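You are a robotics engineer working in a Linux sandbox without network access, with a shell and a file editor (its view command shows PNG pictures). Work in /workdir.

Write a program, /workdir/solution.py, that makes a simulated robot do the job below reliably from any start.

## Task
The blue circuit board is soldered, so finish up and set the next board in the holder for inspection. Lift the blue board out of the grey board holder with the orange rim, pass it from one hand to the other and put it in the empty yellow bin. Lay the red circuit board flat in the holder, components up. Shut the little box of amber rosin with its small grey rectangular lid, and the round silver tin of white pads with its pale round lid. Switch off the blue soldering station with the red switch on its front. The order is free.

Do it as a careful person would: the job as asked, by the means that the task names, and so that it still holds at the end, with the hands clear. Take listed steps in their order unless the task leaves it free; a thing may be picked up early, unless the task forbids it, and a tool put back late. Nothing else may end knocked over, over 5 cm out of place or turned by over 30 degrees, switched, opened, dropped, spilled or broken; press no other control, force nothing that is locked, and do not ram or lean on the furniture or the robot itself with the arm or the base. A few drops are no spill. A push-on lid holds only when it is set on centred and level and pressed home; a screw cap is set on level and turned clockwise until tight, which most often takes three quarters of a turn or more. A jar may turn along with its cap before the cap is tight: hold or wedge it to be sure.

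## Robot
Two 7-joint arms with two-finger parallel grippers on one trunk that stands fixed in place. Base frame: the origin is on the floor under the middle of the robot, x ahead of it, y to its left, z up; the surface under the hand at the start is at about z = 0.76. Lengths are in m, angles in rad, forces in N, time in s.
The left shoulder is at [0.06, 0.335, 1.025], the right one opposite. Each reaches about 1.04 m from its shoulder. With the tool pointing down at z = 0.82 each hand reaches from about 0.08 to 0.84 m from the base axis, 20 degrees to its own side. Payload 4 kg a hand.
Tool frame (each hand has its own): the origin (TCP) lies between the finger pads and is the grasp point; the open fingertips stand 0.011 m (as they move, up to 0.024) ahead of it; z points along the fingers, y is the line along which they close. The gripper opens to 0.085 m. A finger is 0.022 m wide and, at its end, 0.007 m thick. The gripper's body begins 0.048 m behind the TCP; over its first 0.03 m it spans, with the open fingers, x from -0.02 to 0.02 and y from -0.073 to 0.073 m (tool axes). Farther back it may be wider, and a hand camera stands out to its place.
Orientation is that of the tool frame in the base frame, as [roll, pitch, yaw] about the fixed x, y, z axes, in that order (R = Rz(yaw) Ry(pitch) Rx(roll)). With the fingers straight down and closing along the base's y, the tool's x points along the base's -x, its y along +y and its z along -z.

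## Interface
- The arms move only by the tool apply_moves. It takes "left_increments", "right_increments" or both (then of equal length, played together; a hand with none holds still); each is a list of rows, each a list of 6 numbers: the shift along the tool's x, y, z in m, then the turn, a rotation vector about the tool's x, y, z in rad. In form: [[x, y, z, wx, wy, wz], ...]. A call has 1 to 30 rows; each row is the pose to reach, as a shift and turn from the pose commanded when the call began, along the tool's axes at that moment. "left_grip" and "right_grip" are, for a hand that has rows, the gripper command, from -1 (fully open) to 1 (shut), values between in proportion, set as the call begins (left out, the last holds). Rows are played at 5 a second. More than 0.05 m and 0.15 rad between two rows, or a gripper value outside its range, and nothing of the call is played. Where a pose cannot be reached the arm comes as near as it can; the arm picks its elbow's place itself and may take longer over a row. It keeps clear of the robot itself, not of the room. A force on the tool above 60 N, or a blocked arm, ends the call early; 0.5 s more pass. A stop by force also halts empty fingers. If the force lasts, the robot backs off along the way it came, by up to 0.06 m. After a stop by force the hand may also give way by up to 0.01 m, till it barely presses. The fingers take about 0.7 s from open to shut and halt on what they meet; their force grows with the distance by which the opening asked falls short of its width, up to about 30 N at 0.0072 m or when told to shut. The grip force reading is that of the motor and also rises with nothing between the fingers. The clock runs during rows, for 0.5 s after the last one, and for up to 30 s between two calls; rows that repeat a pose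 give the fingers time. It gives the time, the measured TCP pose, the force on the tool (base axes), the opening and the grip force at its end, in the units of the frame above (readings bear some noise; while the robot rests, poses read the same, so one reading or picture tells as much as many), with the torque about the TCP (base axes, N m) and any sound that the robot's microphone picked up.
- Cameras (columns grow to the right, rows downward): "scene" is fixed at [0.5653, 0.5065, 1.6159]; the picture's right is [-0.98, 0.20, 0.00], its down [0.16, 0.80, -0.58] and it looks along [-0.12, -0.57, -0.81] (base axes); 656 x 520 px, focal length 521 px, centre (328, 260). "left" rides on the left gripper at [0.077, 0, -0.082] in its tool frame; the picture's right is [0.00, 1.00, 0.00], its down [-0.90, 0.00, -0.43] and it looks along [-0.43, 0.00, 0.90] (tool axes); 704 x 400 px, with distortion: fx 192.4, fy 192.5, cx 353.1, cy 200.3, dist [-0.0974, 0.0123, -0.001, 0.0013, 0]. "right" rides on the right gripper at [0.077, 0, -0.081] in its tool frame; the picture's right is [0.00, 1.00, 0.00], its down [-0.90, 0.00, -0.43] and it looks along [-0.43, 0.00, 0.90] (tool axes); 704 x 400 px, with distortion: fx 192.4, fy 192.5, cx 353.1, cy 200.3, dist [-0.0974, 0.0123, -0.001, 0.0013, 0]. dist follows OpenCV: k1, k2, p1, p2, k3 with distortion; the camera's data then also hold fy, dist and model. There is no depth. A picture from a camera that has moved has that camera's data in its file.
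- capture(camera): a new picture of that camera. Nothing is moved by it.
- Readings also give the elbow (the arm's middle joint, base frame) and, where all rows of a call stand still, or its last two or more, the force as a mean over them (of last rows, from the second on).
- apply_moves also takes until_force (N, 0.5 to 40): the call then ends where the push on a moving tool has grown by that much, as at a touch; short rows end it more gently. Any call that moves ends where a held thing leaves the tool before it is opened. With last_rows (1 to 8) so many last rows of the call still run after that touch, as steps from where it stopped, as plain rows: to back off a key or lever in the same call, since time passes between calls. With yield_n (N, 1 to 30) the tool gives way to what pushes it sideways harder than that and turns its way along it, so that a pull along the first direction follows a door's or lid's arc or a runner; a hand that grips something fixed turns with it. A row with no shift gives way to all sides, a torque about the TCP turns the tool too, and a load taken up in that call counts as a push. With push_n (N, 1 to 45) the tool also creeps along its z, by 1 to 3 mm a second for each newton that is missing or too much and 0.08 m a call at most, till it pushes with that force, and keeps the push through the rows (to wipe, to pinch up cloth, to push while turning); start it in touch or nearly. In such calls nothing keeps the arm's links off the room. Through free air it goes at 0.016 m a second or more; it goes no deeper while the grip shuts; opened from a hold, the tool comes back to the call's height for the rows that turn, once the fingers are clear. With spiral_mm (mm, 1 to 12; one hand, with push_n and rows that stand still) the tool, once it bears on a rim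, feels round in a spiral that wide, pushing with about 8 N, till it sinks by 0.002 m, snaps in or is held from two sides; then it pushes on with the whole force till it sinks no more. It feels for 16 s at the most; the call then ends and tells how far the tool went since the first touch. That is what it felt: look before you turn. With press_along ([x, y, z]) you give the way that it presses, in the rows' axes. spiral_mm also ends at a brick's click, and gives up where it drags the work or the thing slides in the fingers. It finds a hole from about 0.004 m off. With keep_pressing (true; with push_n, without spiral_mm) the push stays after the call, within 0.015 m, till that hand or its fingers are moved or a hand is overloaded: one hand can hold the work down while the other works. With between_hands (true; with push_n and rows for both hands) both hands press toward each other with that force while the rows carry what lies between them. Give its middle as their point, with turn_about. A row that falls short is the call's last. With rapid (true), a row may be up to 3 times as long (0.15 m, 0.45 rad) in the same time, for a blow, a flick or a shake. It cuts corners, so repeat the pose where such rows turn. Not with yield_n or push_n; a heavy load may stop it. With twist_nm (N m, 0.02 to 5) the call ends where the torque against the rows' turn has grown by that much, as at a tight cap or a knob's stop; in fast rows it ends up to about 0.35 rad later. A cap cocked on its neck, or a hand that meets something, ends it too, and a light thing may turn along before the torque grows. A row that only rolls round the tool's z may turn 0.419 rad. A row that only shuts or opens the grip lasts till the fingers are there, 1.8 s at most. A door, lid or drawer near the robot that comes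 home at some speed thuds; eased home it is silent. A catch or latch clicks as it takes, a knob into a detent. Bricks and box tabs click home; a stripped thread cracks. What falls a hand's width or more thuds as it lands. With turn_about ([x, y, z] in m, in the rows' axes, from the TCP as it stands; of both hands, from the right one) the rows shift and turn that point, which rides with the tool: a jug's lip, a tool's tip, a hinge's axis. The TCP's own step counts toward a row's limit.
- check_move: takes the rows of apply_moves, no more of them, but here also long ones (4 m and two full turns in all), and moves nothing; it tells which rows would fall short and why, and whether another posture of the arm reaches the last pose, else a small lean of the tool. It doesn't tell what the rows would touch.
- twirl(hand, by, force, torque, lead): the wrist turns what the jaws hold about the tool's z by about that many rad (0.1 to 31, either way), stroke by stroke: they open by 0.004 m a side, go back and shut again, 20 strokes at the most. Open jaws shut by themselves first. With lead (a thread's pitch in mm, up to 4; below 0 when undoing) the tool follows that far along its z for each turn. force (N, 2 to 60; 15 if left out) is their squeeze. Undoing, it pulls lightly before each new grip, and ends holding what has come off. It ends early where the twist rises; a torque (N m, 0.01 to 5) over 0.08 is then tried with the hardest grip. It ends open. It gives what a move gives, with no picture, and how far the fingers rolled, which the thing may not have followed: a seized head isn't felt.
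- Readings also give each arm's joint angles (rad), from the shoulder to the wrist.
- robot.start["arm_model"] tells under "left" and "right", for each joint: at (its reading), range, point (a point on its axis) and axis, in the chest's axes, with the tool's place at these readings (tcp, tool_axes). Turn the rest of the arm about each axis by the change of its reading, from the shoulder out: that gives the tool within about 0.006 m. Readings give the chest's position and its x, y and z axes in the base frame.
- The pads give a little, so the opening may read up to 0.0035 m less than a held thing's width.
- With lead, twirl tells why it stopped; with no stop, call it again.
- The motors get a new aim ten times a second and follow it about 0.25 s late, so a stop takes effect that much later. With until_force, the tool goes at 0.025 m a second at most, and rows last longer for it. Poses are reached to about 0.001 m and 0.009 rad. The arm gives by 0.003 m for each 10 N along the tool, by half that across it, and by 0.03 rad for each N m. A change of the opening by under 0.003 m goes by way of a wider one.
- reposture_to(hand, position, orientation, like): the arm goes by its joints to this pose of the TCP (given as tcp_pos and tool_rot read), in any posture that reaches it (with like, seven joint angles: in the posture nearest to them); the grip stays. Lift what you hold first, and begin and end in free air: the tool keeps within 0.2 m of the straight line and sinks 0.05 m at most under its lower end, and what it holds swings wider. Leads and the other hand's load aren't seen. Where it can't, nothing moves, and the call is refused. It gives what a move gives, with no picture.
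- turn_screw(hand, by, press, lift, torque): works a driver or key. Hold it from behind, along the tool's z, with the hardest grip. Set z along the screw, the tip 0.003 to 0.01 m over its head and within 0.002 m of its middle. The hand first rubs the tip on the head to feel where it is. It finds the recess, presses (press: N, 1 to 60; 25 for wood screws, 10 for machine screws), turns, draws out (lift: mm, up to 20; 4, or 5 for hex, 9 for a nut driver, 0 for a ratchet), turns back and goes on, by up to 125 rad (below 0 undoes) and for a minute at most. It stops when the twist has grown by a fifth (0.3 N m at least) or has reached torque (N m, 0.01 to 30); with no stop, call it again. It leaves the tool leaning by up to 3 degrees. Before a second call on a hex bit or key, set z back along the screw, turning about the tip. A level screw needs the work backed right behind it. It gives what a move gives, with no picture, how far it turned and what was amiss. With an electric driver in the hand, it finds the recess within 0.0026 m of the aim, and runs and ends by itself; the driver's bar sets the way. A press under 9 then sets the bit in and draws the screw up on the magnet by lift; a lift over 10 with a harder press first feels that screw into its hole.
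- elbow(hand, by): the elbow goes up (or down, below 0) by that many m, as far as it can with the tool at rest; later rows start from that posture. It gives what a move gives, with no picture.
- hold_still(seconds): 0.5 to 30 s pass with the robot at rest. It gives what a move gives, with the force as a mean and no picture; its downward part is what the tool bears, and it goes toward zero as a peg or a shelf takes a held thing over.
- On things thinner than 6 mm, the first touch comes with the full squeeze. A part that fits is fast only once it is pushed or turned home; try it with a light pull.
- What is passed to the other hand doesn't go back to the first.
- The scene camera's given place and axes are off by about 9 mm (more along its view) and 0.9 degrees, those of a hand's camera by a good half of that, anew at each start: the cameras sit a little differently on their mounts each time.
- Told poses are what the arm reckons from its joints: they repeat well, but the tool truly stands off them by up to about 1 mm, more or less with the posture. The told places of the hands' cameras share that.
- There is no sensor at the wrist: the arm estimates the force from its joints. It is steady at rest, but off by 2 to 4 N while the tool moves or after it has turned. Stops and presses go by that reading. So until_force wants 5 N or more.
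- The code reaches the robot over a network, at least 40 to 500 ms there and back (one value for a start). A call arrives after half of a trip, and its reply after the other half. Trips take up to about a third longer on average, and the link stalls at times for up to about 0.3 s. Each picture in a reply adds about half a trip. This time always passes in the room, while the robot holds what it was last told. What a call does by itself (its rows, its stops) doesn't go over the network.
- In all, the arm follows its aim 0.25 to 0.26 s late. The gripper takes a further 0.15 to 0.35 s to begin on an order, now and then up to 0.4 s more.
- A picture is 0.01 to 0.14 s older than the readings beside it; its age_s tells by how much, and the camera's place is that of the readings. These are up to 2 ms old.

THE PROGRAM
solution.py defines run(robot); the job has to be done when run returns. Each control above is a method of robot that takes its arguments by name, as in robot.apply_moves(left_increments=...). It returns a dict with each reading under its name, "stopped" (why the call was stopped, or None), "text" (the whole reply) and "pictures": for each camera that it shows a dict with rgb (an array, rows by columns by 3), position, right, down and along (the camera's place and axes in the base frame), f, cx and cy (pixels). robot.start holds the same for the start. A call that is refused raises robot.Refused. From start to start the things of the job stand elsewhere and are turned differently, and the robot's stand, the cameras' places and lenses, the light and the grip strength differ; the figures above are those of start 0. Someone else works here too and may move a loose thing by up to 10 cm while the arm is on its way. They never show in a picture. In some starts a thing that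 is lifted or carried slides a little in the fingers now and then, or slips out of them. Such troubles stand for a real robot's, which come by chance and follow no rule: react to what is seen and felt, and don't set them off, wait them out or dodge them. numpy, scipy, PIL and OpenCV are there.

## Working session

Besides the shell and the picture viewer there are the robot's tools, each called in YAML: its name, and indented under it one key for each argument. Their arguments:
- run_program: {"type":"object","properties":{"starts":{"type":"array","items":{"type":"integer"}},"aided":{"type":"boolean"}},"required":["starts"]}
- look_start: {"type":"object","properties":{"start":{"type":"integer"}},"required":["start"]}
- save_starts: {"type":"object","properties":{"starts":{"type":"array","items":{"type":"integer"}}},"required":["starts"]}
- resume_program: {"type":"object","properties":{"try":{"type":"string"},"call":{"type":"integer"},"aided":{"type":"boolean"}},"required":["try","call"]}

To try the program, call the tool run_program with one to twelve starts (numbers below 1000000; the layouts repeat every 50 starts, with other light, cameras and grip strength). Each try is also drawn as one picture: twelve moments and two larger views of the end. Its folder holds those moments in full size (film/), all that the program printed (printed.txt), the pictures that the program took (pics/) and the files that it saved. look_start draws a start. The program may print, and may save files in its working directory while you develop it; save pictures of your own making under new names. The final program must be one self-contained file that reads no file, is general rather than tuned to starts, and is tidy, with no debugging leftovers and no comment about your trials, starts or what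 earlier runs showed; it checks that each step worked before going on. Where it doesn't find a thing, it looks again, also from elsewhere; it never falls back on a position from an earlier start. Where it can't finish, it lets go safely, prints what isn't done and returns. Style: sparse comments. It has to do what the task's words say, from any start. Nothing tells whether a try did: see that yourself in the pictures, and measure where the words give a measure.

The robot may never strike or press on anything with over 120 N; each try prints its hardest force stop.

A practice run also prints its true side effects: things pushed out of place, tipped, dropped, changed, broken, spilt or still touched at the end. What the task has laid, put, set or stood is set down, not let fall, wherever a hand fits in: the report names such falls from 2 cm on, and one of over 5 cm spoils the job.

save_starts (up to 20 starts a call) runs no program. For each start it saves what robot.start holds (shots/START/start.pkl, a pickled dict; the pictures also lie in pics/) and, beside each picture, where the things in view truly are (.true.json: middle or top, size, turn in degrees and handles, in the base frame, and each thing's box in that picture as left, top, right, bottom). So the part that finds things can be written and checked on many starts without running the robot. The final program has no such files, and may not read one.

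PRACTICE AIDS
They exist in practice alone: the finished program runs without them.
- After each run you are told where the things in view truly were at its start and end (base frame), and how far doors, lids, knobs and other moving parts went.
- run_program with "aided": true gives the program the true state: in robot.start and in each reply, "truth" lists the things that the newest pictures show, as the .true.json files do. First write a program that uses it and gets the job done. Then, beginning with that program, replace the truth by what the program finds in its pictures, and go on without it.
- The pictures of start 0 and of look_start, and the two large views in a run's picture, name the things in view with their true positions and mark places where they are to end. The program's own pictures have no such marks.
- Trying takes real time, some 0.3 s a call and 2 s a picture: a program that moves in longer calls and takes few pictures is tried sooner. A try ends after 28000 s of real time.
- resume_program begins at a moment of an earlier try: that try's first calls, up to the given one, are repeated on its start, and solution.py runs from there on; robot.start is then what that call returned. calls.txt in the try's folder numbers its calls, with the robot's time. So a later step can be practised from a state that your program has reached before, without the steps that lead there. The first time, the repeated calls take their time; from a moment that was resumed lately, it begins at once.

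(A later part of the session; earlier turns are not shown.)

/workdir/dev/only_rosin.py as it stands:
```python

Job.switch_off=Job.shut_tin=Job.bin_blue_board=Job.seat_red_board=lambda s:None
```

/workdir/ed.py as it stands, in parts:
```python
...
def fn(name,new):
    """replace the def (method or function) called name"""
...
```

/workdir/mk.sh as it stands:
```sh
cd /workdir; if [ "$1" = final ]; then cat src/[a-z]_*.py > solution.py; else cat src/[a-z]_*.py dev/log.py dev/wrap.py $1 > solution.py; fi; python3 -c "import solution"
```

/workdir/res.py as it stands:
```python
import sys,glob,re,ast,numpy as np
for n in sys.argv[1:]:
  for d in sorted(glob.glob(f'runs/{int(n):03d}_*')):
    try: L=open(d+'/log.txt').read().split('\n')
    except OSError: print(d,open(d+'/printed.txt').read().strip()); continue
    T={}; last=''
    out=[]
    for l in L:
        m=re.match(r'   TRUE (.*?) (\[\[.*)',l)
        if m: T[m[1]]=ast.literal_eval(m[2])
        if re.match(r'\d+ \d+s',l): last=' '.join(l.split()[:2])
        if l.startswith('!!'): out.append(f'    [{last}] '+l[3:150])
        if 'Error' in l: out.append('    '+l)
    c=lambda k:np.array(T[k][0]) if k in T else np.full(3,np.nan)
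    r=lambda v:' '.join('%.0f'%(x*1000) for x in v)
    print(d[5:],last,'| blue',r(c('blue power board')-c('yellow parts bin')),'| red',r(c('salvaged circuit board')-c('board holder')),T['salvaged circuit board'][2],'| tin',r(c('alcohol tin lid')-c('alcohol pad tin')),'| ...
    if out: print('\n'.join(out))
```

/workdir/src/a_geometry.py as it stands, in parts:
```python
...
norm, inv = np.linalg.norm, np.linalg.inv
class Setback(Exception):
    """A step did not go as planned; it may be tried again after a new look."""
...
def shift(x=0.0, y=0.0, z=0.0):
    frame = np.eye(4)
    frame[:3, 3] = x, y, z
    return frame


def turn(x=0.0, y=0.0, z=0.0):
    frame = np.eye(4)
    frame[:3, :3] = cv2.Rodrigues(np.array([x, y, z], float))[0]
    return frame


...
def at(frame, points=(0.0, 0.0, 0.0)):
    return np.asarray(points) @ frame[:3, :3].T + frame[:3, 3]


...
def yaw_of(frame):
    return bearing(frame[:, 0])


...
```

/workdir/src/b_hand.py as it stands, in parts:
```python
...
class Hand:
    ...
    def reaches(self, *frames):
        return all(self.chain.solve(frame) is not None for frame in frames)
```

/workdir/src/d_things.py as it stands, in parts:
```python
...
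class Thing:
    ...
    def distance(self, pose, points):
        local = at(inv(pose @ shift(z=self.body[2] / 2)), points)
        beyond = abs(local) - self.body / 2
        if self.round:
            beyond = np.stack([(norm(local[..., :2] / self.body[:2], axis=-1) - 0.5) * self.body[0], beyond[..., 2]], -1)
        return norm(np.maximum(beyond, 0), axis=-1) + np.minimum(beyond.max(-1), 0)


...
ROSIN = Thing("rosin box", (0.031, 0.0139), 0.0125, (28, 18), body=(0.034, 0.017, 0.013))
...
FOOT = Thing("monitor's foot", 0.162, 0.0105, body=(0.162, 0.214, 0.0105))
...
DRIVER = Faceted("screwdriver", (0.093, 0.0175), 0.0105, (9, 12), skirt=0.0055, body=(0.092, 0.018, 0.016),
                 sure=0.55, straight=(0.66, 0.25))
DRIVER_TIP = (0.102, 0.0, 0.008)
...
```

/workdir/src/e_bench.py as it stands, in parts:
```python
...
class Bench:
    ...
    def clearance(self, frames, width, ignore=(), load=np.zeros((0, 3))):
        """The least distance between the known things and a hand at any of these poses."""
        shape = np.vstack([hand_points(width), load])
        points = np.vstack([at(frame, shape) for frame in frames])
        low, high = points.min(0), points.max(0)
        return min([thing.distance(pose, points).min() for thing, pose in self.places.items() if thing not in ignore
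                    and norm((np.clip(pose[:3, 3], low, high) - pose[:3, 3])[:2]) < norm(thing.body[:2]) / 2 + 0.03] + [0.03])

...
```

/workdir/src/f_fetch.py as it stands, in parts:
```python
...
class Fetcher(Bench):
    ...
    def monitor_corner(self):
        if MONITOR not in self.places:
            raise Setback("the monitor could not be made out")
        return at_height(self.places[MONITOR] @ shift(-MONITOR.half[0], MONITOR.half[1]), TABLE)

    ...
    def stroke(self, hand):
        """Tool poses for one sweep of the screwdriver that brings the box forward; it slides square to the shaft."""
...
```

```bash
cd /workdir && cp -r src /tmp/src_bak7 && cat ed.py && python3 - <<'E'
from ed import *
fn('stroke','''    def stroke(self, hand):
        """Tool poses for one sweep of the screwdriver that brings the box forward; it slides square to the shaft."""
        corner, box = self.monitor_corner(), self.places[ROSIN]
        outline, from_tip = at(box, ROSIN.hull), inv(hand.held @ shift(*DRIVER_TIP))

        def has_room(*frames):
            return self.clearance(frames, hand.width, (DRIVER, ROSIN), hand.load_points) > 0.0005

        def cost(option):
            side, yaw, length, over = option
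            way = at(turn(z=yaw), (0, side * length, 0))
            behind, left, _ = at(inv(corner), at(box) + way)
            cramped = max(0, 0.028 - FOOT.distance(self.places[FOOT], outline + way).min())
            astray = 1.5 * max(0, left + 0.01 + 0.4 * behind) + 0.6 * max(0, -0.09 - left) - 0.3 * left
            return max(behind, -0.035) + 1.5 * cramped + astray - 1.5 * min(over, 0.024)

        options = itertools.product((-1, 1), yaw_of(corner) + np.arange(-0.9, 0.7, 0.05),
                                    (0.02, 0.03, 0.045, 0.06), (0.028, 0.023, 0.019, 0.015, 0.01))
        for (side, yaw, length, over), (height, slant) in itertools.product(sorted(options, key=cost), SHAFT_SLOPES):
            shaft = shift(*at(box)) @ turn(z=yaw)
            beside = -(side * at(inv(shaft), outline)[:, 1]).min() + 0.006
            begin, end, eased = (shaft @ shift(over, side * y, height - over * slant) @ turn(y=slant) @ from_tip
                                 for y in (-beside, length - 0.01, length - beside))
            if has_room(begin, end):
                *way_in, out = (shaft @ shift(over - back, side * (y - beside), 0.03) @ turn(y=0.02) @ from_tip
                                for back, y in ((0.025, 0.008), (0.004, 0.008), (0.004, 0), (0.025, length)))
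                frames = [*way_in, begin, end, eased, out]
                if has_room(*frames) and hand.reaches(*frames):
                    return frames
        raise Setback("the screwdriver does not reach the rosin box")
''')
E
sh mk.sh; python3 dev/t9.py .08 .1
```

```text
import glob
def rep(a,b,count=1):
    hits=[f for f in sorted(glob.glob('/workdir/src/*.py')) if a in open(f).read()]
    assert len(hits)==1,(hits,a)
    s=open(hits[0]).read(); assert count==0 or s.count(a)==count,(s.count(a),a)
    open(hits[0],'w').write(s.replace(a,b))
def fn(name,new):
    """replace the def (method or function) called name"""
    import re
    for f in sorted(glob.glob('/workdir/src/*.py')):
        L=open(f).read().split('\n')
        for i,l in enumerate(L):
            m=re.match(r'( *)def '+name+r'\(',l)
            if m:
                ind=len(m[1]); j=i+1
                while j<len(L) and (not L[j].strip() or len(L[j])-len(L[j].lstrip())>ind): j+=1
                while not L[j-1].strip(): j-=1
                L[i:j]=new.strip('\n').split('\n') if new else []
                if not new: del L[i]
                open(f,'w').write('\n'.join(L)); return
    raise KeyError(name)
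5 [ 0.073 -0.065] None | driver True 0.3s
    yaw -37 over 28 slant 0.15 -> [ 0.055 -0.089] tip [ 0.083 -0.098] None 4.7s
    yaw -6 over 28 slant 0.15 -> [ 0.06  -0.044] tip [ 0.086 -0.057] None 3.9s
    yaw -37 over 28 slant 0.15 -> [ 0.032 -0.08 ] tip [ 0.061 -0.089] None 6.1s
    yaw 3 over 23 slant 0.15 -> [ 0.029 -0.02 ] tip [ 0.053 -0.029] None 4.7s
    yaw -37 over 28 slant 0.22 -> [-0.007 -0.068] tip [ 0.021 -0.077] head -36 tilt 0.85 open 32 w 17 4.7s
12 [ 0.065 -0.059] None | driver True 0.2s
    yaw -49 over 28 slant 0.15 -> [ 0.042 -0.079] tip [ 0.068 -0.093] None 4.4s
    yaw 0 over 28 slant 0.15 -> [ 0.042 -0.034] tip [ 0.07  -0.044] None 3.8s
    yaw -49 over 28 slant 0.15 -> [-0.003 -0.073] tip [ 0.023 -0.088] head -30 tilt 0.85 open 42 w 17 4.3s
38 [ 0.071 -0.023] None | driver True 0.5s
    yaw -34 over 28 slant 0.15 -> [ 0.037 -0.073] tip [ 0.066 -0.08 ] None 5.4s
    yaw 3 over 28 slant 0.15 -> [ 0.035 -0.028] tip [ 0.063 -0.037] None 4.5s
    yaw -37 over 28 slant 0.22 -> [-0.002 -0.076] tip [ 0.027 -0.085] head -25 tilt 0.85 open 39 w 17 5.4s
30 [ 0.105 -0.116] None | driver True 1.9s
    yaw 9 over 23 slant 0.15 -> [ 0.096 -0.057] tip [ 0.121 -0.063] None 5.7s
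    yaw -34 over 28 slant 0.15 -> [ 0.071 -0.094] tip [ 0.1   -0.101] None 6.9s
    yaw 17 over 28 slant 0.22 -> [ 0.053 -0.036] tip [ 0.083 -0.038] None 4.5s
    yaw -37 over 28 slant 0.15 -> [ 0.026 -0.072] tip [ 0.054 -0.081] None 6.7s
    yaw 32 over 28 slant 0.22 -> [-0.005 -0.021] tip [ 0.024 -0.015] head 21 tilt 0.95 open 32 w 17 4.0s
9 [ 0.107 -0.173] None | driver True 2.3s
    yaw -11 over 10 slant 0.19 -> [ 0.113 -0.144] tip [ 0.121 -0.155] None 8.2s
    yaw 0 over 23 slant 0.15 -> [ 0.113 -0.084] tip [ 0.136 -0.094] None 5.2s
    yaw 3 over 23 slant 0.15 -> [ 0.111 -0.054] tip [ 0.135 -0.062] None 5.6s
    yaw -43 over 28 slant 0.15 -> [ 0.071 -0.098] tip [ 0.098 -0.109] None 5.4s
    yaw 17 over 28 slant 0.22 -> [ 0.053 -0.04 ] tip [ 0.083 -0.041] None 4.6s
    yaw -49 over 28 slant 0.15 -> [ 0.019 -0.07 ] tip [ 0.045 -0.084] None 4.7s
    yaw 32 over 28 slant 0.22 -> [-0.012 -0.019] tip [ 0.017 -0.013] head 27 tilt 0.85 open 29 w 17 3.9s
21 [ 0.101 -0.183] None | driver True 0.4s
    yaw -14 over 10 slant 0.19 -> [ 0.112 -0.139] tip [ 0.119 -0.151] None 5.5s
    yaw 3 over 23 slant 0.15 -> [ 0.109 -0.079] tip [ 0.132 -0.088] None 4.5s
    yaw -46 over 23 slant 0.11 -> [ 0.077 -0.11 ] tip [ 0.1  -0.12] None 4.6s
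    yaw 11 over 28 slant 0.22 -> [ 0.065 -0.052] tip [ 0.094 -0.056] None 3.8s
    yaw -49 over 28 slant 0.15 -> [ 0.031 -0.081] tip [ 0.057 -0.096] None 5.7s
    yaw 26 over 28 slant 0.22 -> [ 0.005 -0.027] tip [ 0.034 -0.024] head 15 tilt 0.95 open 32 w 17 4.5s
```

```bash
cd /workdir && sh mk.sh dev/only_rosin.py
```

```text
(no output)
```

run_program:
  starts: [9,21,59,71,12,62,30,5]
  aided: true

```text
start 9: the program ran to its end; ended at 1124 s after 525 calls; force stops 0; side effects: none; picture: runs/035_start9/film.png
truly, at the start (base frame, m): blue power board middle [0.53, 0.12, 0.779], turned -90.0 degrees; yellow parts bin middle [0.34, 0.255, 0.79], turned 98.0 degrees; salvaged circuit board middle [0.392, 0.002, 0.765], turned -30.0 degrees; board holder bed top [0.53, 0.12, 0.774], turned -90.0 degrees; rosin box middle [0.847, -0.298, 0.766], turned -97.0 degrees; alcohol pad tin middle [0.385, 0.093, 0.771], turned -75.0 degrees; soldering station switch middle [0.693, 0.134, 0.803], turned to 12.0 degrees (shut -12.0, open 12.0); rechargeable cell middle [0.528, 0.331, 0.767], turned -113.0 degrees; soldering iron middle [0.656, 0.29, 0.803], turned -90.0 degrees; rechargeable cell middle [0.516, 0.364, 0.767], turned -82.0 degrees; iron cord middle [0.57, 0.245, 0.771]; drive caddy middle [0.417, -0.244, 0.785], turned -96.0 degrees; laptop fan wheel middle [0.299, -0.204, 0.785], turned to 0.0 degrees (shut 0.0, open 360.0); hard drive middle [0.518, 0.446, 0.764], turned -11.0 degrees; brass wool middle [0.64, 0.363, 0.779], slid to -0.0 (shut 0.0, open 0.011); card reader middle [0.476, -0.14, 0.764], turned 77.0 degrees
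truly, at the end (base frame, m): blue power board middle [0.53, 0.12, 0.779], turned -90.0 degrees; yellow parts bin middle [0.34, 0.255, 0.79], turned 98.0 degrees; salvaged circuit board middle [0.392, 0.002, 0.765], turned -30.0 degrees; board holder bed top [0.53, 0.12, 0.774], turned -90.0 degrees; rosin box middle [0.66, -0.206, 0.766], turned -87.0 degrees; alcohol pad tin middle [0.385, 0.093, 0.771], turned -75.0 degrees; soldering station switch middle [0.693, 0.134, 0.803], turned to 12.0 degrees (shut -12.0, open 12.0); solder reel middle [0.4, 0.514, 0.793], turned -90.0 degrees; laptop middle [0.333, -0.334, 0.78], turned -96.0 degrees; mouse main button middle [0.492, -0.449, 0.779], slid to -0.0 (shut 0.0, open 0.001); memory module middle [0.304, -0.341, 0.786], turned -96.0 degrees; pad minus key middle [0.349, 0.6, 0.778], slid to -0.0 (shut 0.0, open 0.003); memory module middle [0.294, -0.34, 0.782], turned -96.0 degrees; computer mouse middle [0.499, -0.478, 0.774], turned -102.0 degrees; mouse menu button middle [0.517, -0.454, 0.779], slid to -0.0 (shut 0.0, open 0.001); pad plus key middle [0.32, 0.6, 0.778], slid to -0.0 (shut 0.0, open 0.003)
truly, parts that move: soldering station switch turns from -12 (shut) to 12 (open) degrees: 12 at the start, 12 to 12 on the way, 12 at the end; laptop fan wheel turns from 0 (shut) to 360 (open) degrees: 0 at the start, 0 to 0 on the way, 0 at the end; brass wool slides from 0 (shut) to 11 (open) mm: -0 at the start, -0 to -0 on the way, -0 at the end; laptop lid turns from 0 (shut) to 130 (open) degrees: -0 at the start, -0 to -0 on the way, -0 at the end; mouse main button slides from 0 (shut) to 1 (open) mm: -0 at the start, -0 to -0 on the way, -0 at the end; mouse wheel turns from 0 (shut) to 360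 (open) degrees: 0 at the start, 0 to 0 on the way, 0 at the end; mouse menu button slides from 0 (shut) to 1 (open) mm: -0 at the start, -0 to -0 on the way, -0 at the end; pad minus key slides from 0 (shut) to 3 (open) mm: -0 at the start, -0 to -0 on the way, -0 at the end

start 21: the program ran to its end; ended at 1045 s after 471 calls; force stops 0; side effects: none; picture: runs/035_start21/film.png
truly, at the start (base frame, m): blue power board middle [0.53, 0.12, 0.779], turned -90.0 degrees; yellow parts bin middle [0.279, 0.343, 0.79], turned 59.0 degrees; salvaged circuit board middle [0.399, -0.013, 0.765], turned 70.0 degrees; board holder bed top [0.53, 0.12, 0.774], turned -90.0 degrees; rosin box middle [0.84, -0.307, 0.766], turned -26.0 degrees; alcohol pad tin middle [0.265, -0.023, 0.771], turned 54.0 degrees; soldering station switch middle [0.693, 0.134, 0.803], turned to 12.0 degrees (shut -12.0, open 12.0); soldering iron middle [0.656, 0.29, 0.803], turned -90.0 degrees; rechargeable cell middle [0.528, 0.331, 0.767], turned -113.0 degrees; iron cord middle [0.57, 0.245, 0.771]; rechargeable cell middle [0.516, 0.364, 0.767], turned -82.0 degrees; card reader middle [0.476, -0.14, 0.764], turned 77.0 degrees; drive caddy middle [0.416, -0.244, 0.785], turned -96.0 degrees; laptop fan wheel middle [0.299, -0.204, 0.785], turned to 0.0 degrees (shut 0.0, open 360.0); board holder middle [0.53, 0.12, 0.77], turned -90.0 degrees; brass wool middle [0.64, 0.363, 0.779], slid to -0.0 (shut 0.0, open 0.011)
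truly, at the end (base frame, m): blue power board middle [0.53, 0.12, 0.779], turned -90.0 degrees; yellow parts bin middle [0.279, 0.343, 0.79], turned 59.0 degrees; salvaged circuit board middle [0.399, -0.013, 0.765], turned 70.0 degrees; board holder bed top [0.53, 0.12, 0.774], turned -90.0 degrees; rosin box middle [0.637, -0.215, 0.766], turned 0.0 degrees; alcohol pad tin middle [0.265, -0.023, 0.771], turned 54.0 degrees; soldering station switch middle [0.693, 0.134, 0.803], turned to 12.0 degrees (shut -12.0, open 12.0); laptop middle [0.333, -0.334, 0.78], turned -96.0 degrees; mouse main button middle [0.492, -0.449, 0.779], slid to -0.0 (shut 0.0, open 0.001); memory module middle [0.304, -0.341, 0.786], turned -96.0 degrees; memory module middle [0.294, -0.34, 0.782], turned -96.0 degrees; computer mouse middle [0.499, -0.478, 0.774], turned -102.0 degrees; mouse menu button middle [0.517, -0.454, 0.779], slid to -0.0 (shut 0.0, open 0.001); laptop lid middle [0.334, -0.334, 0.764], turned to -0.0 degrees (shut 0.0, open 130.0); blue memory bundle middle [0.506, -0.589, 0.785], turned -114.0 degrees; hard drive middle [0.518, 0.446, 0.764], turned -11.0 degrees
truly, parts that move: soldering station switch turns from -12 (shut) to 12 (open) degrees: 12 at the start, 12 to 12 on the way, 12 at the end; laptop fan wheel turns from 0 (shut) to 360 (open) degrees: 0 at the start, 0 to 0 on the way, 0 at the end; brass wool slides from 0 (shut) to 11 (open) mm: -0 at the start, -0 to -0 on the way, -0 at the end; battery lock slider slides from 0 (shut) to 3 (open) mm: 0 at the start, 0 to 0 on the way, 0 at the end; laptop lid turns from 0 (shut) to 130 (open) degrees: -0 at the start, -0 to -0 on the way, -0 at the end; mouse main button slides from 0 (shut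) to 1 (open) mm: -0 at the start, -0 to -0 on the way, -0 at the end; mouse wheel turns from 0 (shut) to 360 (open) degrees: 0 at the start, 0 to 0 on the way, 0 at the end; mouse menu button slides from 0 (shut) to 1 (open) mm: -0 at the start, -0 to -0 on the way, -0 at the end

start 59: the program ran to its end; ended at 1174 s after 552 calls; force stops 0; side effects: none; picture: runs/035_start59/film.png
truly, at the start (base frame, m): blue power board middle [0.53, 0.12, 0.779], turned -90.0 degrees; yellow parts bin middle [0.34, 0.255, 0.79], turned 98.0 degrees; salvaged circuit board middle [0.392, 0.002, 0.765], turned -30.0 degrees; board holder bed top [0.53, 0.12, 0.774], turned -90.0 degrees; rosin box middle [0.847, -0.298, 0.766], turned -97.0 degrees; alcohol pad tin middle [0.385, 0.093, 0.771], turned -75.0 degrees; soldering station switch middle [0.693, 0.134, 0.803], turned to 12.0 degrees (shut -12.0, open 12.0); soldering iron middle [0.656, 0.29, 0.803], turned -90.0 degrees; iron cord middle [0.57, 0.245, 0.771]; rechargeable cell middle [0.528, 0.331, 0.767], turned -113.0 degrees; board holder middle [0.53, 0.12, 0.77], turned -90.0 degrees; rechargeable cell middle [0.516, 0.364, 0.767], turned -82.0 degrees; paste spreader middle [0.61, 0.18, 0.764], turned -82.0 degrees; iron heat dial middle [0.683, 0.174, 0.8], turned to -120.0 degrees (shut -120.0, open 120.0); iron stand middle [0.65, 0.29, 0.786], turned -90.0 degrees; dust brush middle [0.474, 0.058, 0.765], turned 90.0 degrees
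truly, at the end (base frame, m): blue power board middle [0.53, 0.12, 0.779], turned -90.0 degrees; yellow parts bin middle [0.34, 0.255, 0.79], turned 98.0 degrees; salvaged circuit board middle [0.392, 0.002, 0.765], turned -30.0 degrees; board holder bed top [0.53, 0.12, 0.774], turned -90.0 degrees; rosin box middle [0.658, -0.206, 0.766], turned 0.0 degrees; alcohol pad tin middle [0.385, 0.093, 0.771], turned -75.0 degrees; soldering station switch middle [0.693, 0.134, 0.803], turned to 12.0 degrees (shut -12.0, open 12.0); solder reel middle [0.4, 0.513, 0.793], turned -90.0 degrees; laptop middle [0.333, -0.334, 0.78], turned -96.0 degrees; mouse main button middle [0.492, -0.449, 0.779], slid to -0.0 (shut 0.0, open 0.001); memory module middle [0.304, -0.341, 0.786], turned -96.0 degrees; mouse wheel middle [0.504, -0.453, 0.776], turned to 0.0 degrees (shut 0.0, open 360.0); pad minus key middle [0.349, 0.6, 0.778], slid to -0.0 (shut 0.0, open 0.003); memory module middle [0.294, -0.34, 0.782], turned -96.0 degrees; computer mouse middle [0.499, -0.478, 0.774], turned -102.0 degrees; mouse menu button middle [0.517, -0.454, 0.779], slid to -0.0 (shut 0.0, open 0.001)
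truly, parts that move: soldering station switch turns from -12 (shut) to 12 (open) degrees: 12 at the start, 12 to 12 on the way, 12 at the end; iron heat dial turns from -120 (shut) to 120 (open) degrees: -120 at the start, -120 to -120 on the way, -120 at the end; laptop lid turns from 0 (shut) to 130 (open) degrees: -0 at the start, -0 to -0 on the way, -0 at the end; mouse main button slides from 0 (shut) to 1 (open) mm: -0 at the start, -0 to -0 on the way, -0 at the end; mouse wheel turns from 0 (shut) to 360 (open) degrees: 0 at the start, 0 to 0 on the way, 0 at the end; mouse menu button slides from 0 (shut) to 1 (open) mm: -0 at the start, -0 to -0 on the way, -0 at the end; pad minus key slides from 0 (shut) to 3 (open) mm: -0 at the start, -0 to -0 on the way, -0 at the end; laptop fan wheel turns from 0 (shut) to 360 (open) degrees: 0 at the start, 0 to 0 on the way, 0 at the end

start 71: the program ran to its end; ended at 1293 s after 627 calls; force stops 0; side effects: none; picture: runs/035_start71/film.png
truly, at the start (base frame, m): blue power board middle [0.53, 0.12, 0.779], turned -90.0 degrees; yellow parts bin middle [0.279, 0.343, 0.79], turned 59.0 degrees; salvaged circuit board middle [0.399, -0.013, 0.765], turned 70.0 degrees; board holder bed top [0.53, 0.12, 0.774], turned -90.0 degrees; rosin box middle [0.84, -0.307, 0.766], turned -26.0 degrees; alcohol pad tin middle [0.265, -0.023, 0.771], turned 54.0 degrees; soldering station switch middle [0.693, 0.134, 0.803], turned to 12.0 degrees (shut -12.0, open 12.0); drive caddy middle [0.417, -0.244, 0.785], turned -96.0 degrees; card reader middle [0.476, -0.14, 0.764], turned 77.0 degrees; laptop fan wheel middle [0.299, -0.204, 0.785], turned to 0.0 degrees (shut 0.0,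 open 360.0); battery lock slider middle [0.259, -0.181, 0.791], slid to 0.0 (shut 0.0, open 0.003); rosin box lid middle [0.54, -0.23, 0.762], turned -90.0 degrees; board holder middle [0.53, 0.12, 0.77], turned -90.0 degrees; dust brush middle [0.474, 0.059, 0.765], turned 90.0 degrees; iron cord middle [0.57, 0.245, 0.771]; ashtray collar middle [0.67, -0.311, 0.847], turned -102.0 degrees
truly, at the end (base frame, m): blue power board middle [0.53, 0.12, 0.779], turned -90.0 degrees; yellow parts bin middle [0.279, 0.343, 0.79], turned 59.0 degrees; salvaged circuit board middle [0.399, -0.013, 0.765], turned 70.0 degrees; board holder bed top [0.53, 0.12, 0.774], turned -90.0 degrees; rosin box middle [0.643, -0.214, 0.766], turned -88.0 degrees; alcohol pad tin middle [0.265, -0.023, 0.771], turned 54.0 degrees; soldering station switch middle [0.693, 0.134, 0.803], turned to 12.0 degrees (shut -12.0, open 12.0); solder reel middle [0.4, 0.514, 0.793], turned -90.0 degrees; laptop middle [0.333, -0.334, 0.78], turned -96.0 degrees; mouse main button middle [0.492, -0.449, 0.779], slid to -0.0 (shut 0.0, open 0.001); memory module middle [0.304, -0.341, 0.786], turned -96.0 degrees; memory module middle [0.294, -0.34, 0.782], turned -96.0 degrees; computer mouse middle [0.499, -0.478, 0.774], turned -102.0 degrees; mouse menu button middle [0.517, -0.454, 0.779], slid to -0.0 (shut 0.0, open 0.001); laptop lid middle [0.334, -0.334, 0.764], turned to -0.0 degrees (shut 0.0, open 130.0); blue memory bundle middle [0.506, -0.588, 0.785], turned -114.0 degrees
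truly, parts that move: soldering station switch turns from -12 (shut) to 12 (open) degrees: 12 at the start, 12 to 12 on the way, 12 at the end; laptop fan wheel turns from 0 (shut) to 360 (open) degrees: 0 at the start, 0 to 0 on the way, 0 at the end; battery lock slider slides from 0 (shut) to 3 (open) mm: 0 at the start, 0 to 0 on the way, 0 at the end; laptop lid turns from 0 (shut) to 130 (open) degrees: -0 at the start, -0 to -0 on the way, -0 at the end; mouse main button slides from 0 (shut) to 1 (open) mm: -0 at the start, -0 to -0 on the way, -0 at the end; mouse menu button slides from 0 (shut) to 1 (open) mm: -0 at the start, -0 to -0 on the way, -0 at the end; pad minus key slides from 0 (shut) to 3 (open) mm: -0 at the start, -0 to -0 on the way, -0 at the end; pad plus key slides from 0 (shut) to 3 (open) mm: -0 at the start, -0 to -0 on the way, -0 at the end

start 12: the program ran to its end; ended at 656 s after 271 calls; force stops 0; side effects: none; picture: runs/035_start12/film.png
truly, at the start (base frame, m): blue power board middle [0.53, 0.12, 0.779], turned -90.0 degrees; yellow parts bin middle [0.271, 0.319, 0.79], turned -29.0 degrees; salvaged circuit board middle [0.388, -0.047, 0.765], turned 127.0 degrees; board holder bed top [0.53, 0.12, 0.774], turned -90.0 degrees; rosin box middle [0.814, -0.181, 0.766], turned 102.0 degrees; alcohol pad tin middle [0.265, 0.041, 0.771], turned 48.0 degrees; soldering station switch middle [0.693, 0.134, 0.803], turned to 12.0 degrees (shut -12.0, open 12.0); drive caddy middle [0.416, -0.244, 0.785], turned -96.0 degrees; ashtray collar middle [0.67, -0.311, 0.847], turned -102.0 degrees; monitor panel middle [0.746, -0.343, 0.95], turned to -0.0 degrees (shut 0.0, open 15.0); rosin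 box lid middle [0.54, -0.23, 0.762], turned -90.0 degrees; card reader middle [0.476, -0.14, 0.764], turned 77.0 degrees; soldering iron middle [0.656, 0.29, 0.803], turned -90.0 degrees; rechargeable cell middle [0.528, 0.331, 0.767], turned -113.0 degrees; rechargeable cell middle [0.516, 0.364, 0.767], turned -82.0 degrees; iron cord middle [0.57, 0.245, 0.771]
truly, at the end (base frame, m): blue power board middle [0.53, 0.12, 0.779], turned -90.0 degrees; yellow parts bin middle [0.271, 0.319, 0.79], turned -29.0 degrees; salvaged circuit board middle [0.388, -0.047, 0.765], turned 127.0 degrees; board holder bed top [0.53, 0.12, 0.774], turned -90.0 degrees; rosin box middle [0.658, -0.208, 0.766], turned 179.0 degrees; alcohol pad tin middle [0.265, 0.041, 0.771], turned 48.0 degrees; soldering station switch middle [0.693, 0.134, 0.803], turned to 12.0 degrees (shut -12.0, open 12.0); solder reel middle [0.4, 0.513, 0.793], turned -90.0 degrees; laptop middle [0.333, -0.334, 0.78], turned -96.0 degrees; mouse main button middle [0.492, -0.449, 0.779], slid to -0.0 (shut 0.0, open 0.001); memory module middle [0.304, -0.341, 0.786], turned -96.0 degrees; memory module middle [0.294, -0.34, 0.782], turned -96.0 degrees; computer mouse middle [0.499, -0.478, 0.774], turned -102.0 degrees; mouse menu button middle [0.517, -0.454, 0.779], slid to -0.0 (shut 0.0, open 0.001); laptop lid middle [0.334, -0.334, 0.764], turned to -0.0 degrees (shut 0.0, open 130.0); blue memory bundle middle [0.506, -0.589, 0.785], turned -114.0 degrees
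truly, parts that move: soldering station switch turns from -12 (shut) to 12 (open) degrees: 12 at the start, 12 to 12 on the way, 12 at the end; monitor panel turns from 0 (shut) to 15 (open) degrees: -0 at the start, -0 to -0 on the way, -0 at the end; mouse main button slides from 0 (shut) to 1 (open) mm: -0 at the start, -0 to -0 on the way, -0 at the end; laptop lid turns from 0 (shut) to 130 (open) degrees: -0 at the start, -0 to -0 on the way, -0 at the end; mouse menu button slides from 0 (shut) to 1 (open) mm: -0 at the start, -0 to -0 on the way, -0 at the end; pad minus key slides from 0 (shut) to 3 (open) mm: -0 at the start, -0 to -0 on the way, -0 at the end; pad plus key slides from 0 (shut) to 3 (open) mm: -0 at the start, -0 to -0 on the way, -0 at the end; laptop fan wheel turns from 0 (shut) to 360 (open) degrees: 0 at the start, 0 to 0 on the way, 0 at the end

start 62: the program ran to its end; ended at 665 s after 339 calls; force stops 0; side effects: screwdriver was pushed out of place; paste tin was pushed out of place; picture: runs/035_start62/film.png
truly, at the start (base frame, m): blue power board middle [0.53, 0.12, 0.779], turned -90.0 degrees; yellow parts bin middle [0.271, 0.319, 0.79], turned -29.0 degrees; salvaged circuit board middle [0.388, -0.047, 0.765], turned 127.0 degrees; board holder bed top [0.53, 0.12, 0.774], turned -90.0 degrees; rosin box middle [0.814, -0.181, 0.766], turned 102.0 degrees; alcohol pad tin middle [0.265, 0.041, 0.771], turned 48.0 degrees; soldering station switch middle [0.693, 0.134, 0.803], turned to 12.0 degrees (shut -12.0, open 12.0); card reader middle [0.476, -0.14, 0.764], turned 77.0 degrees; soldering iron middle [0.656, 0.29, 0.803], turned -90.0 degrees; iron cord middle [0.57, 0.245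, 0.771]; rosin box lid middle [0.54, -0.23, 0.762], turned -90.0 degrees; drive caddy middle [0.416, -0.244, 0.785], turned -96.0 degrees; ashtray collar middle [0.67, -0.311, 0.847], turned -102.0 degrees; screw carton lid middle [0.649, -0.12, 0.777], turned -98.0 degrees; rechargeable cell middle [0.528, 0.331, 0.767], turned -113.0 degrees; board holder middle [0.53, 0.12, 0.77], turned -90.0 degrees
truly, at the end (base frame, m): blue power board middle [0.53, 0.12, 0.779], turned -90.0 degrees; yellow parts bin middle [0.271, 0.319, 0.79], turned -29.0 degrees; salvaged circuit board middle [0.388, -0.047, 0.765], turned 127.0 degrees; board holder bed top [0.53, 0.12, 0.774], turned -90.0 degrees; rosin box middle [0.648, -0.197, 0.766], turned -179.0 degrees; alcohol pad tin middle [0.265, 0.041, 0.771], turned 48.0 degrees; soldering station switch middle [0.693, 0.134, 0.803], turned to 12.0 degrees (shut -12.0, open 12.0); solder reel middle [0.4, 0.513, 0.793], turned -90.0 degrees; laptop middle [0.333, -0.334, 0.78], turned -96.0 degrees; mouse main button middle [0.492, -0.449, 0.779], slid to -0.0 (shut 0.0, open 0.001); memory module middle [0.304, -0.341, 0.786], turned -96.0 degrees; pad minus key middle [0.349, 0.6, 0.778], slid to -0.0 (shut 0.0, open 0.003); memory module middle [0.294, -0.34, 0.782], turned -96.0 degrees; computer mouse middle [0.499, -0.478, 0.774], turned -102.0 degrees; pad plus key middle [0.32, 0.6, 0.778], slid to -0.0 (shut 0.0, open 0.003); mouse menu button middle [0.517, -0.454, 0.779], slid to -0.0 (shut 0.0, open 0.001)
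truly, parts that move: soldering station switch turns from -12 (shut) to 12 (open) degrees: 12 at the start, 12 to 12 on the way, 12 at the end; monitor panel turns from 0 (shut) to 15 (open) degrees: -0 at the start, -0 to -0 on the way, -0 at the end; laptop lid turns from 0 (shut) to 130 (open) degrees: -0 at the start, -0 to -0 on the way, -0 at the end; mouse main button slides from 0 (shut) to 1 (open) mm: -0 at the start, -0 to -0 on the way, -0 at the end; mouse wheel turns from 0 (shut) to 360 (open) degrees: 0 at the start, 0 to 0 on the way, 0 at the end; mouse menu button slides from 0 (shut) to 1 (open) mm: -0 at the start, -0 to -0 on the way, -0 at the end; pad minus key slides from 0 (shut) to 3 (open) mm: -0 at the start, -0 to -0 on the way, -0 at the end; pad plus key slides from 0 (shut) to 3 (open) mm: -0 at the start, -0 to -0 on the way, -0 at the end

start 30: the program ran to its end; ended at 756 s after 364 calls; force stops 0; side effects: none; picture: runs/035_start30/film.png
truly, at the start (base frame, m): blue power board middle [0.63, 0.12, 0.779], turned -90.0 degrees; yellow parts bin middle [0.441, 0.295, 0.79], turned -12.0 degrees; salvaged circuit board middle [0.483, -0.038, 0.765], turned 6.0 degrees; board holder bed top [0.63, 0.12, 0.774], turned -90.0 degrees; rosin box middle [0.95, -0.241, 0.766], turned 59.0 degrees; alcohol pad tin middle [0.345, 0.003, 0.771], turned -158.0 degrees; soldering station switch middle [0.793, 0.134, 0.803], turned to 12.0 degrees (shut -12.0, open 12.0); battery lock slider middle [0.359, -0.181, 0.791], slid to 0.0 (shut 0.0, open 0.003); laptop fan wheel middle [0.399, -0.204, 0.785], turned to 0.0 degrees (shut 0.0, open 360.0); drive caddy middle [0.516, -0.244, 0.785], turned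 -96.0 degrees; card reader middle [0.576, -0.14, 0.764], turned 77.0 degrees; memory module middle [0.404, -0.341, 0.786], turned -96.0 degrees; memory module middle [0.394, -0.34, 0.782], turned -96.0 degrees; laptop lid middle [0.434, -0.334, 0.764], turned to -0.0 degrees (shut 0.0, open 130.0); laptop middle [0.433, -0.334, 0.78], turned -96.0 degrees; alcohol tin lid middle [0.37, 0.12, 0.761], turned -90.0 degrees
truly, at the end (base frame, m): blue power board middle [0.63, 0.12, 0.779], turned -90.0 degrees; yellow parts bin middle [0.441, 0.295, 0.79], turned -12.0 degrees; salvaged circuit board middle [0.483, -0.038, 0.765], turned 6.0 degrees; board holder bed top [0.63, 0.12, 0.774], turned -90.0 degrees; rosin box middle [0.751, -0.21, 0.766], turned 0.0 degrees; alcohol pad tin middle [0.345, 0.003, 0.771], turned -158.0 degrees; soldering station switch middle [0.793, 0.134, 0.803], turned to 12.0 degrees (shut -12.0, open 12.0); memory module middle [0.404, -0.341, 0.786], turned -96.0 degrees; memory module middle [0.394, -0.34, 0.782], turned -96.0 degrees; laptop middle [0.433, -0.334, 0.78], turned -96.0 degrees; laptop lid middle [0.434, -0.334, 0.764], turned to -0.0 degrees (shut 0.0, open 130.0); mouse main button middle [0.592, -0.449, 0.779], slid to -0.0 (shut 0.0, open 0.001); computer mouse middle [0.599, -0.478, 0.774], turned -102.0 degrees; mouse menu button middle [0.617, -0.454, 0.779], slid to -0.0 (shut 0.0, open 0.001); drive caddy middle [0.516, -0.244, 0.785], turned -96.0 degrees; laptop fan wheel middle [0.399, -0.204, 0.785], turned to 0.0 degrees (shut 0.0, open 360.0)
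truly, parts that move: soldering station switch turns from -12 (shut) to 12 (open) degrees: 12 at the start, 12 to 12 on the way, 12 at the end; battery lock slider slides from 0 (shut) to 3 (open) mm: 0 at the start, 0 to 0 on the way, 0 at the end; laptop fan wheel turns from 0 (shut) to 360 (open) degrees: 0 at the start, 0 to 0 on the way, 0 at the end; laptop lid turns from 0 (shut) to 130 (open) degrees: -0 at the start, -0 to -0 on the way, -0 at the end; mouse main button slides from 0 (shut) to 1 (open) mm: -0 at the start, -0 to -0 on the way, -0 at the end; mouse menu button slides from 0 (shut) to 1 (open) mm: -0 at the start, -0 to -0 on the way, -0 at the end; pad enter key slides from 0 (shut) to 3 (open) mm: -0 at the start, -0 to -0 on the way, -0 at the end; pad plus key slides from 0 (shut) to 3 (open) mm: -0 at the start, -0 to -0 on the way, -0 at the end

start 5: the program ran to its end; ended at 633 s after 296 calls; force stops 0; side effects: none; picture: runs/035_start5/film.png
truly, at the start (base frame, m): blue power board middle [0.63, 0.12, 0.779], turned -90.0 degrees; yellow parts bin middle [0.37, 0.344, 0.79], turned 12.0 degrees; salvaged circuit board middle [0.487, 0.023, 0.765], turned 166.0 degrees; board holder bed top [0.63, 0.12, 0.774], turned -90.0 degrees; rosin box middle [0.922, -0.188, 0.766], turned -145.0 degrees; alcohol pad tin middle [0.477, 0.15, 0.771], turned 56.0 degrees; soldering station switch middle [0.793, 0.134, 0.803], turned to 12.0 degrees (shut -12.0, open 12.0); rechargeable cell middle [0.628, 0.331, 0.767], turned -113.0 degrees; rechargeable cell middle [0.616, 0.364, 0.767], turned -82.0 degrees; alcohol tin lid middle [0.37, 0.12, 0.761], turned -90.0 degrees; iron cord middle [0.67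, 0.245, 0.771]; battery lock slider middle [0.359, -0.181, 0.791], slid to 0.0 (shut 0.0, open 0.003); board holder middle [0.63, 0.12, 0.77], turned -90.0 degrees; soldering iron middle [0.756, 0.29, 0.803], turned -90.0 degrees; laptop fan wheel middle [0.399, -0.204, 0.785], turned to 0.0 degrees (shut 0.0, open 360.0); dust brush middle [0.574, 0.058, 0.765], turned 90.0 degrees
truly, at the end (base frame, m): blue power board middle [0.63, 0.12, 0.779], turned -90.0 degrees; yellow parts bin middle [0.37, 0.344, 0.79], turned 12.0 degrees; salvaged circuit board middle [0.487, 0.023, 0.765], turned 166.0 degrees; board holder bed top [0.63, 0.12, 0.774], turned -90.0 degrees; rosin box middle [0.747, -0.205, 0.766], turned 180.0 degrees; alcohol pad tin middle [0.477, 0.15, 0.771], turned 56.0 degrees; soldering station switch middle [0.793, 0.134, 0.803], turned to 12.0 degrees (shut -12.0, open 12.0); memory module middle [0.404, -0.341, 0.786], turned -96.0 degrees; memory module middle [0.394, -0.34, 0.782], turned -96.0 degrees; laptop middle [0.433, -0.334, 0.78], turned -96.0 degrees; solder reel middle [0.5, 0.513, 0.793], turned -90.0 degrees; pad enter key middle [0.382, 0.6, 0.777], slid to -0.0 (shut 0.0, open 0.003); pad plus key middle [0.42, 0.6, 0.778], slid to -0.0 (shut 0.0, open 0.003); pad full stop key middle [0.373, 0.619, 0.776], slid to -0.0 (shut 0.0, open 0.003); laptop lid middle [0.434, -0.334, 0.764], turned to -0.0 degrees (shut 0.0, open 130.0); pad three key middle [0.392, 0.619, 0.777], slid to -0.0 (shut 0.0, open 0.003)
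truly, parts that move: soldering station switch turns from -12 (shut) to 12 (open) degrees: 12 at the start, 12 to 12 on the way, 12 at the end; battery lock slider slides from 0 (shut) to 3 (open) mm: 0 at the start, 0 to 0 on the way, 0 at the end; laptop fan wheel turns from 0 (shut) to 360 (open) degrees: 0 at the start, 0 to 0 on the way, 0 at the end; laptop lid turns from 0 (shut) to 130 (open) degrees: -0 at the start, -0 to -0 on the way, -0 at the end; mouse main button slides from 0 (shut) to 1 (open) mm: -0 at the start, -0 to -0 on the way, -0 at the end; mouse menu button slides from 0 (shut) to 1 (open) mm: -0 at the start, -0 to -0 on the way, -0 at the end; pad enter key slides from 0 (shut) to 3 (open) mm: -0 at the start, -0 to -0 on the way, -0 at the end; pad plus key slides from 0 (shut) to 3 (open) mm: -0 at the start, -0 to -0 on the way, -0 at the end
```

```bash
cd /workdir; python3 res.py 35 | uniq -f2 | cut -c1-140
```

```text
035_start12 271 656s | blue 259 -199 -11 | red -142 -167 -5 0 | tin 5 79 -10 | rosin 0 0 9 | sw 12.0
035_start21 471 1045s | blue 251 -223 -11 | red -131 -133 -5 0 | tin 5 143 -10 | rosin 0 0 9 | sw 12.0
    [263 597s] shut the rosin box: the rosin box did not follow the screwdriver
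035_start30 364 756s | blue 189 -175 -11 | red -147 -158 -5 0 | tin 25 117 -10 | rosin 0 0 9 | sw 12.0
035_start5 296 632s | blue 260 -224 -11 | red -143 -97 -5 0 | tin -107 -30 -10 | rosin 0 0 9 | sw 12.0
035_start59 552 1174s | blue 190 -135 -11 | red -138 -118 -5 0 | tin -115 27 -10 | rosin 0 0 9 | sw 12.0
    [166 333s] shut the rosin box: the right hand did not arrive (out of reach)
    [167 335s] shut the rosin box: the right hand was stopped: stopped in row 5 (right hand): the held thing left the tool; the commanded po
    [245 490s] shut the rosin box: the right hand did not arrive (out of reach)
035_start62 339 665s | blue 259 -199 -11 | red -142 -167 -5 0 | tin 5 79 -10 | rosin 0 0 9 | sw 12.0
    [141 285s] shut the rosin box: the right hand did not arrive (stopped in row 9 (right hand): the held thing left the tool; the commanded
    [304 611s] shut the rosin box: the rosin box is no longer where it was
035_start71 627 1292s | blue 251 -223 -11 | red -131 -133 -5 0 | tin 5 143 -10 | rosin 0 0 9 | sw 12.0
    [166 324s] shut the rosin box: the right hand did not arrive (out of reach)
    [335 706s] shut the rosin box: the rosin box did not follow the screwdriver
    [398 834s] shut the rosin box: the right hand did not arrive (out of reach)
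035_start9 525 1124s | blue 190 -135 -11 | red -138 -118 -5 0 | tin -115 27 -10 | rosin 0 0 9 | sw 12.0
    [332 740s] shut the rosin box: the rosin box did not follow the screwdriver
```

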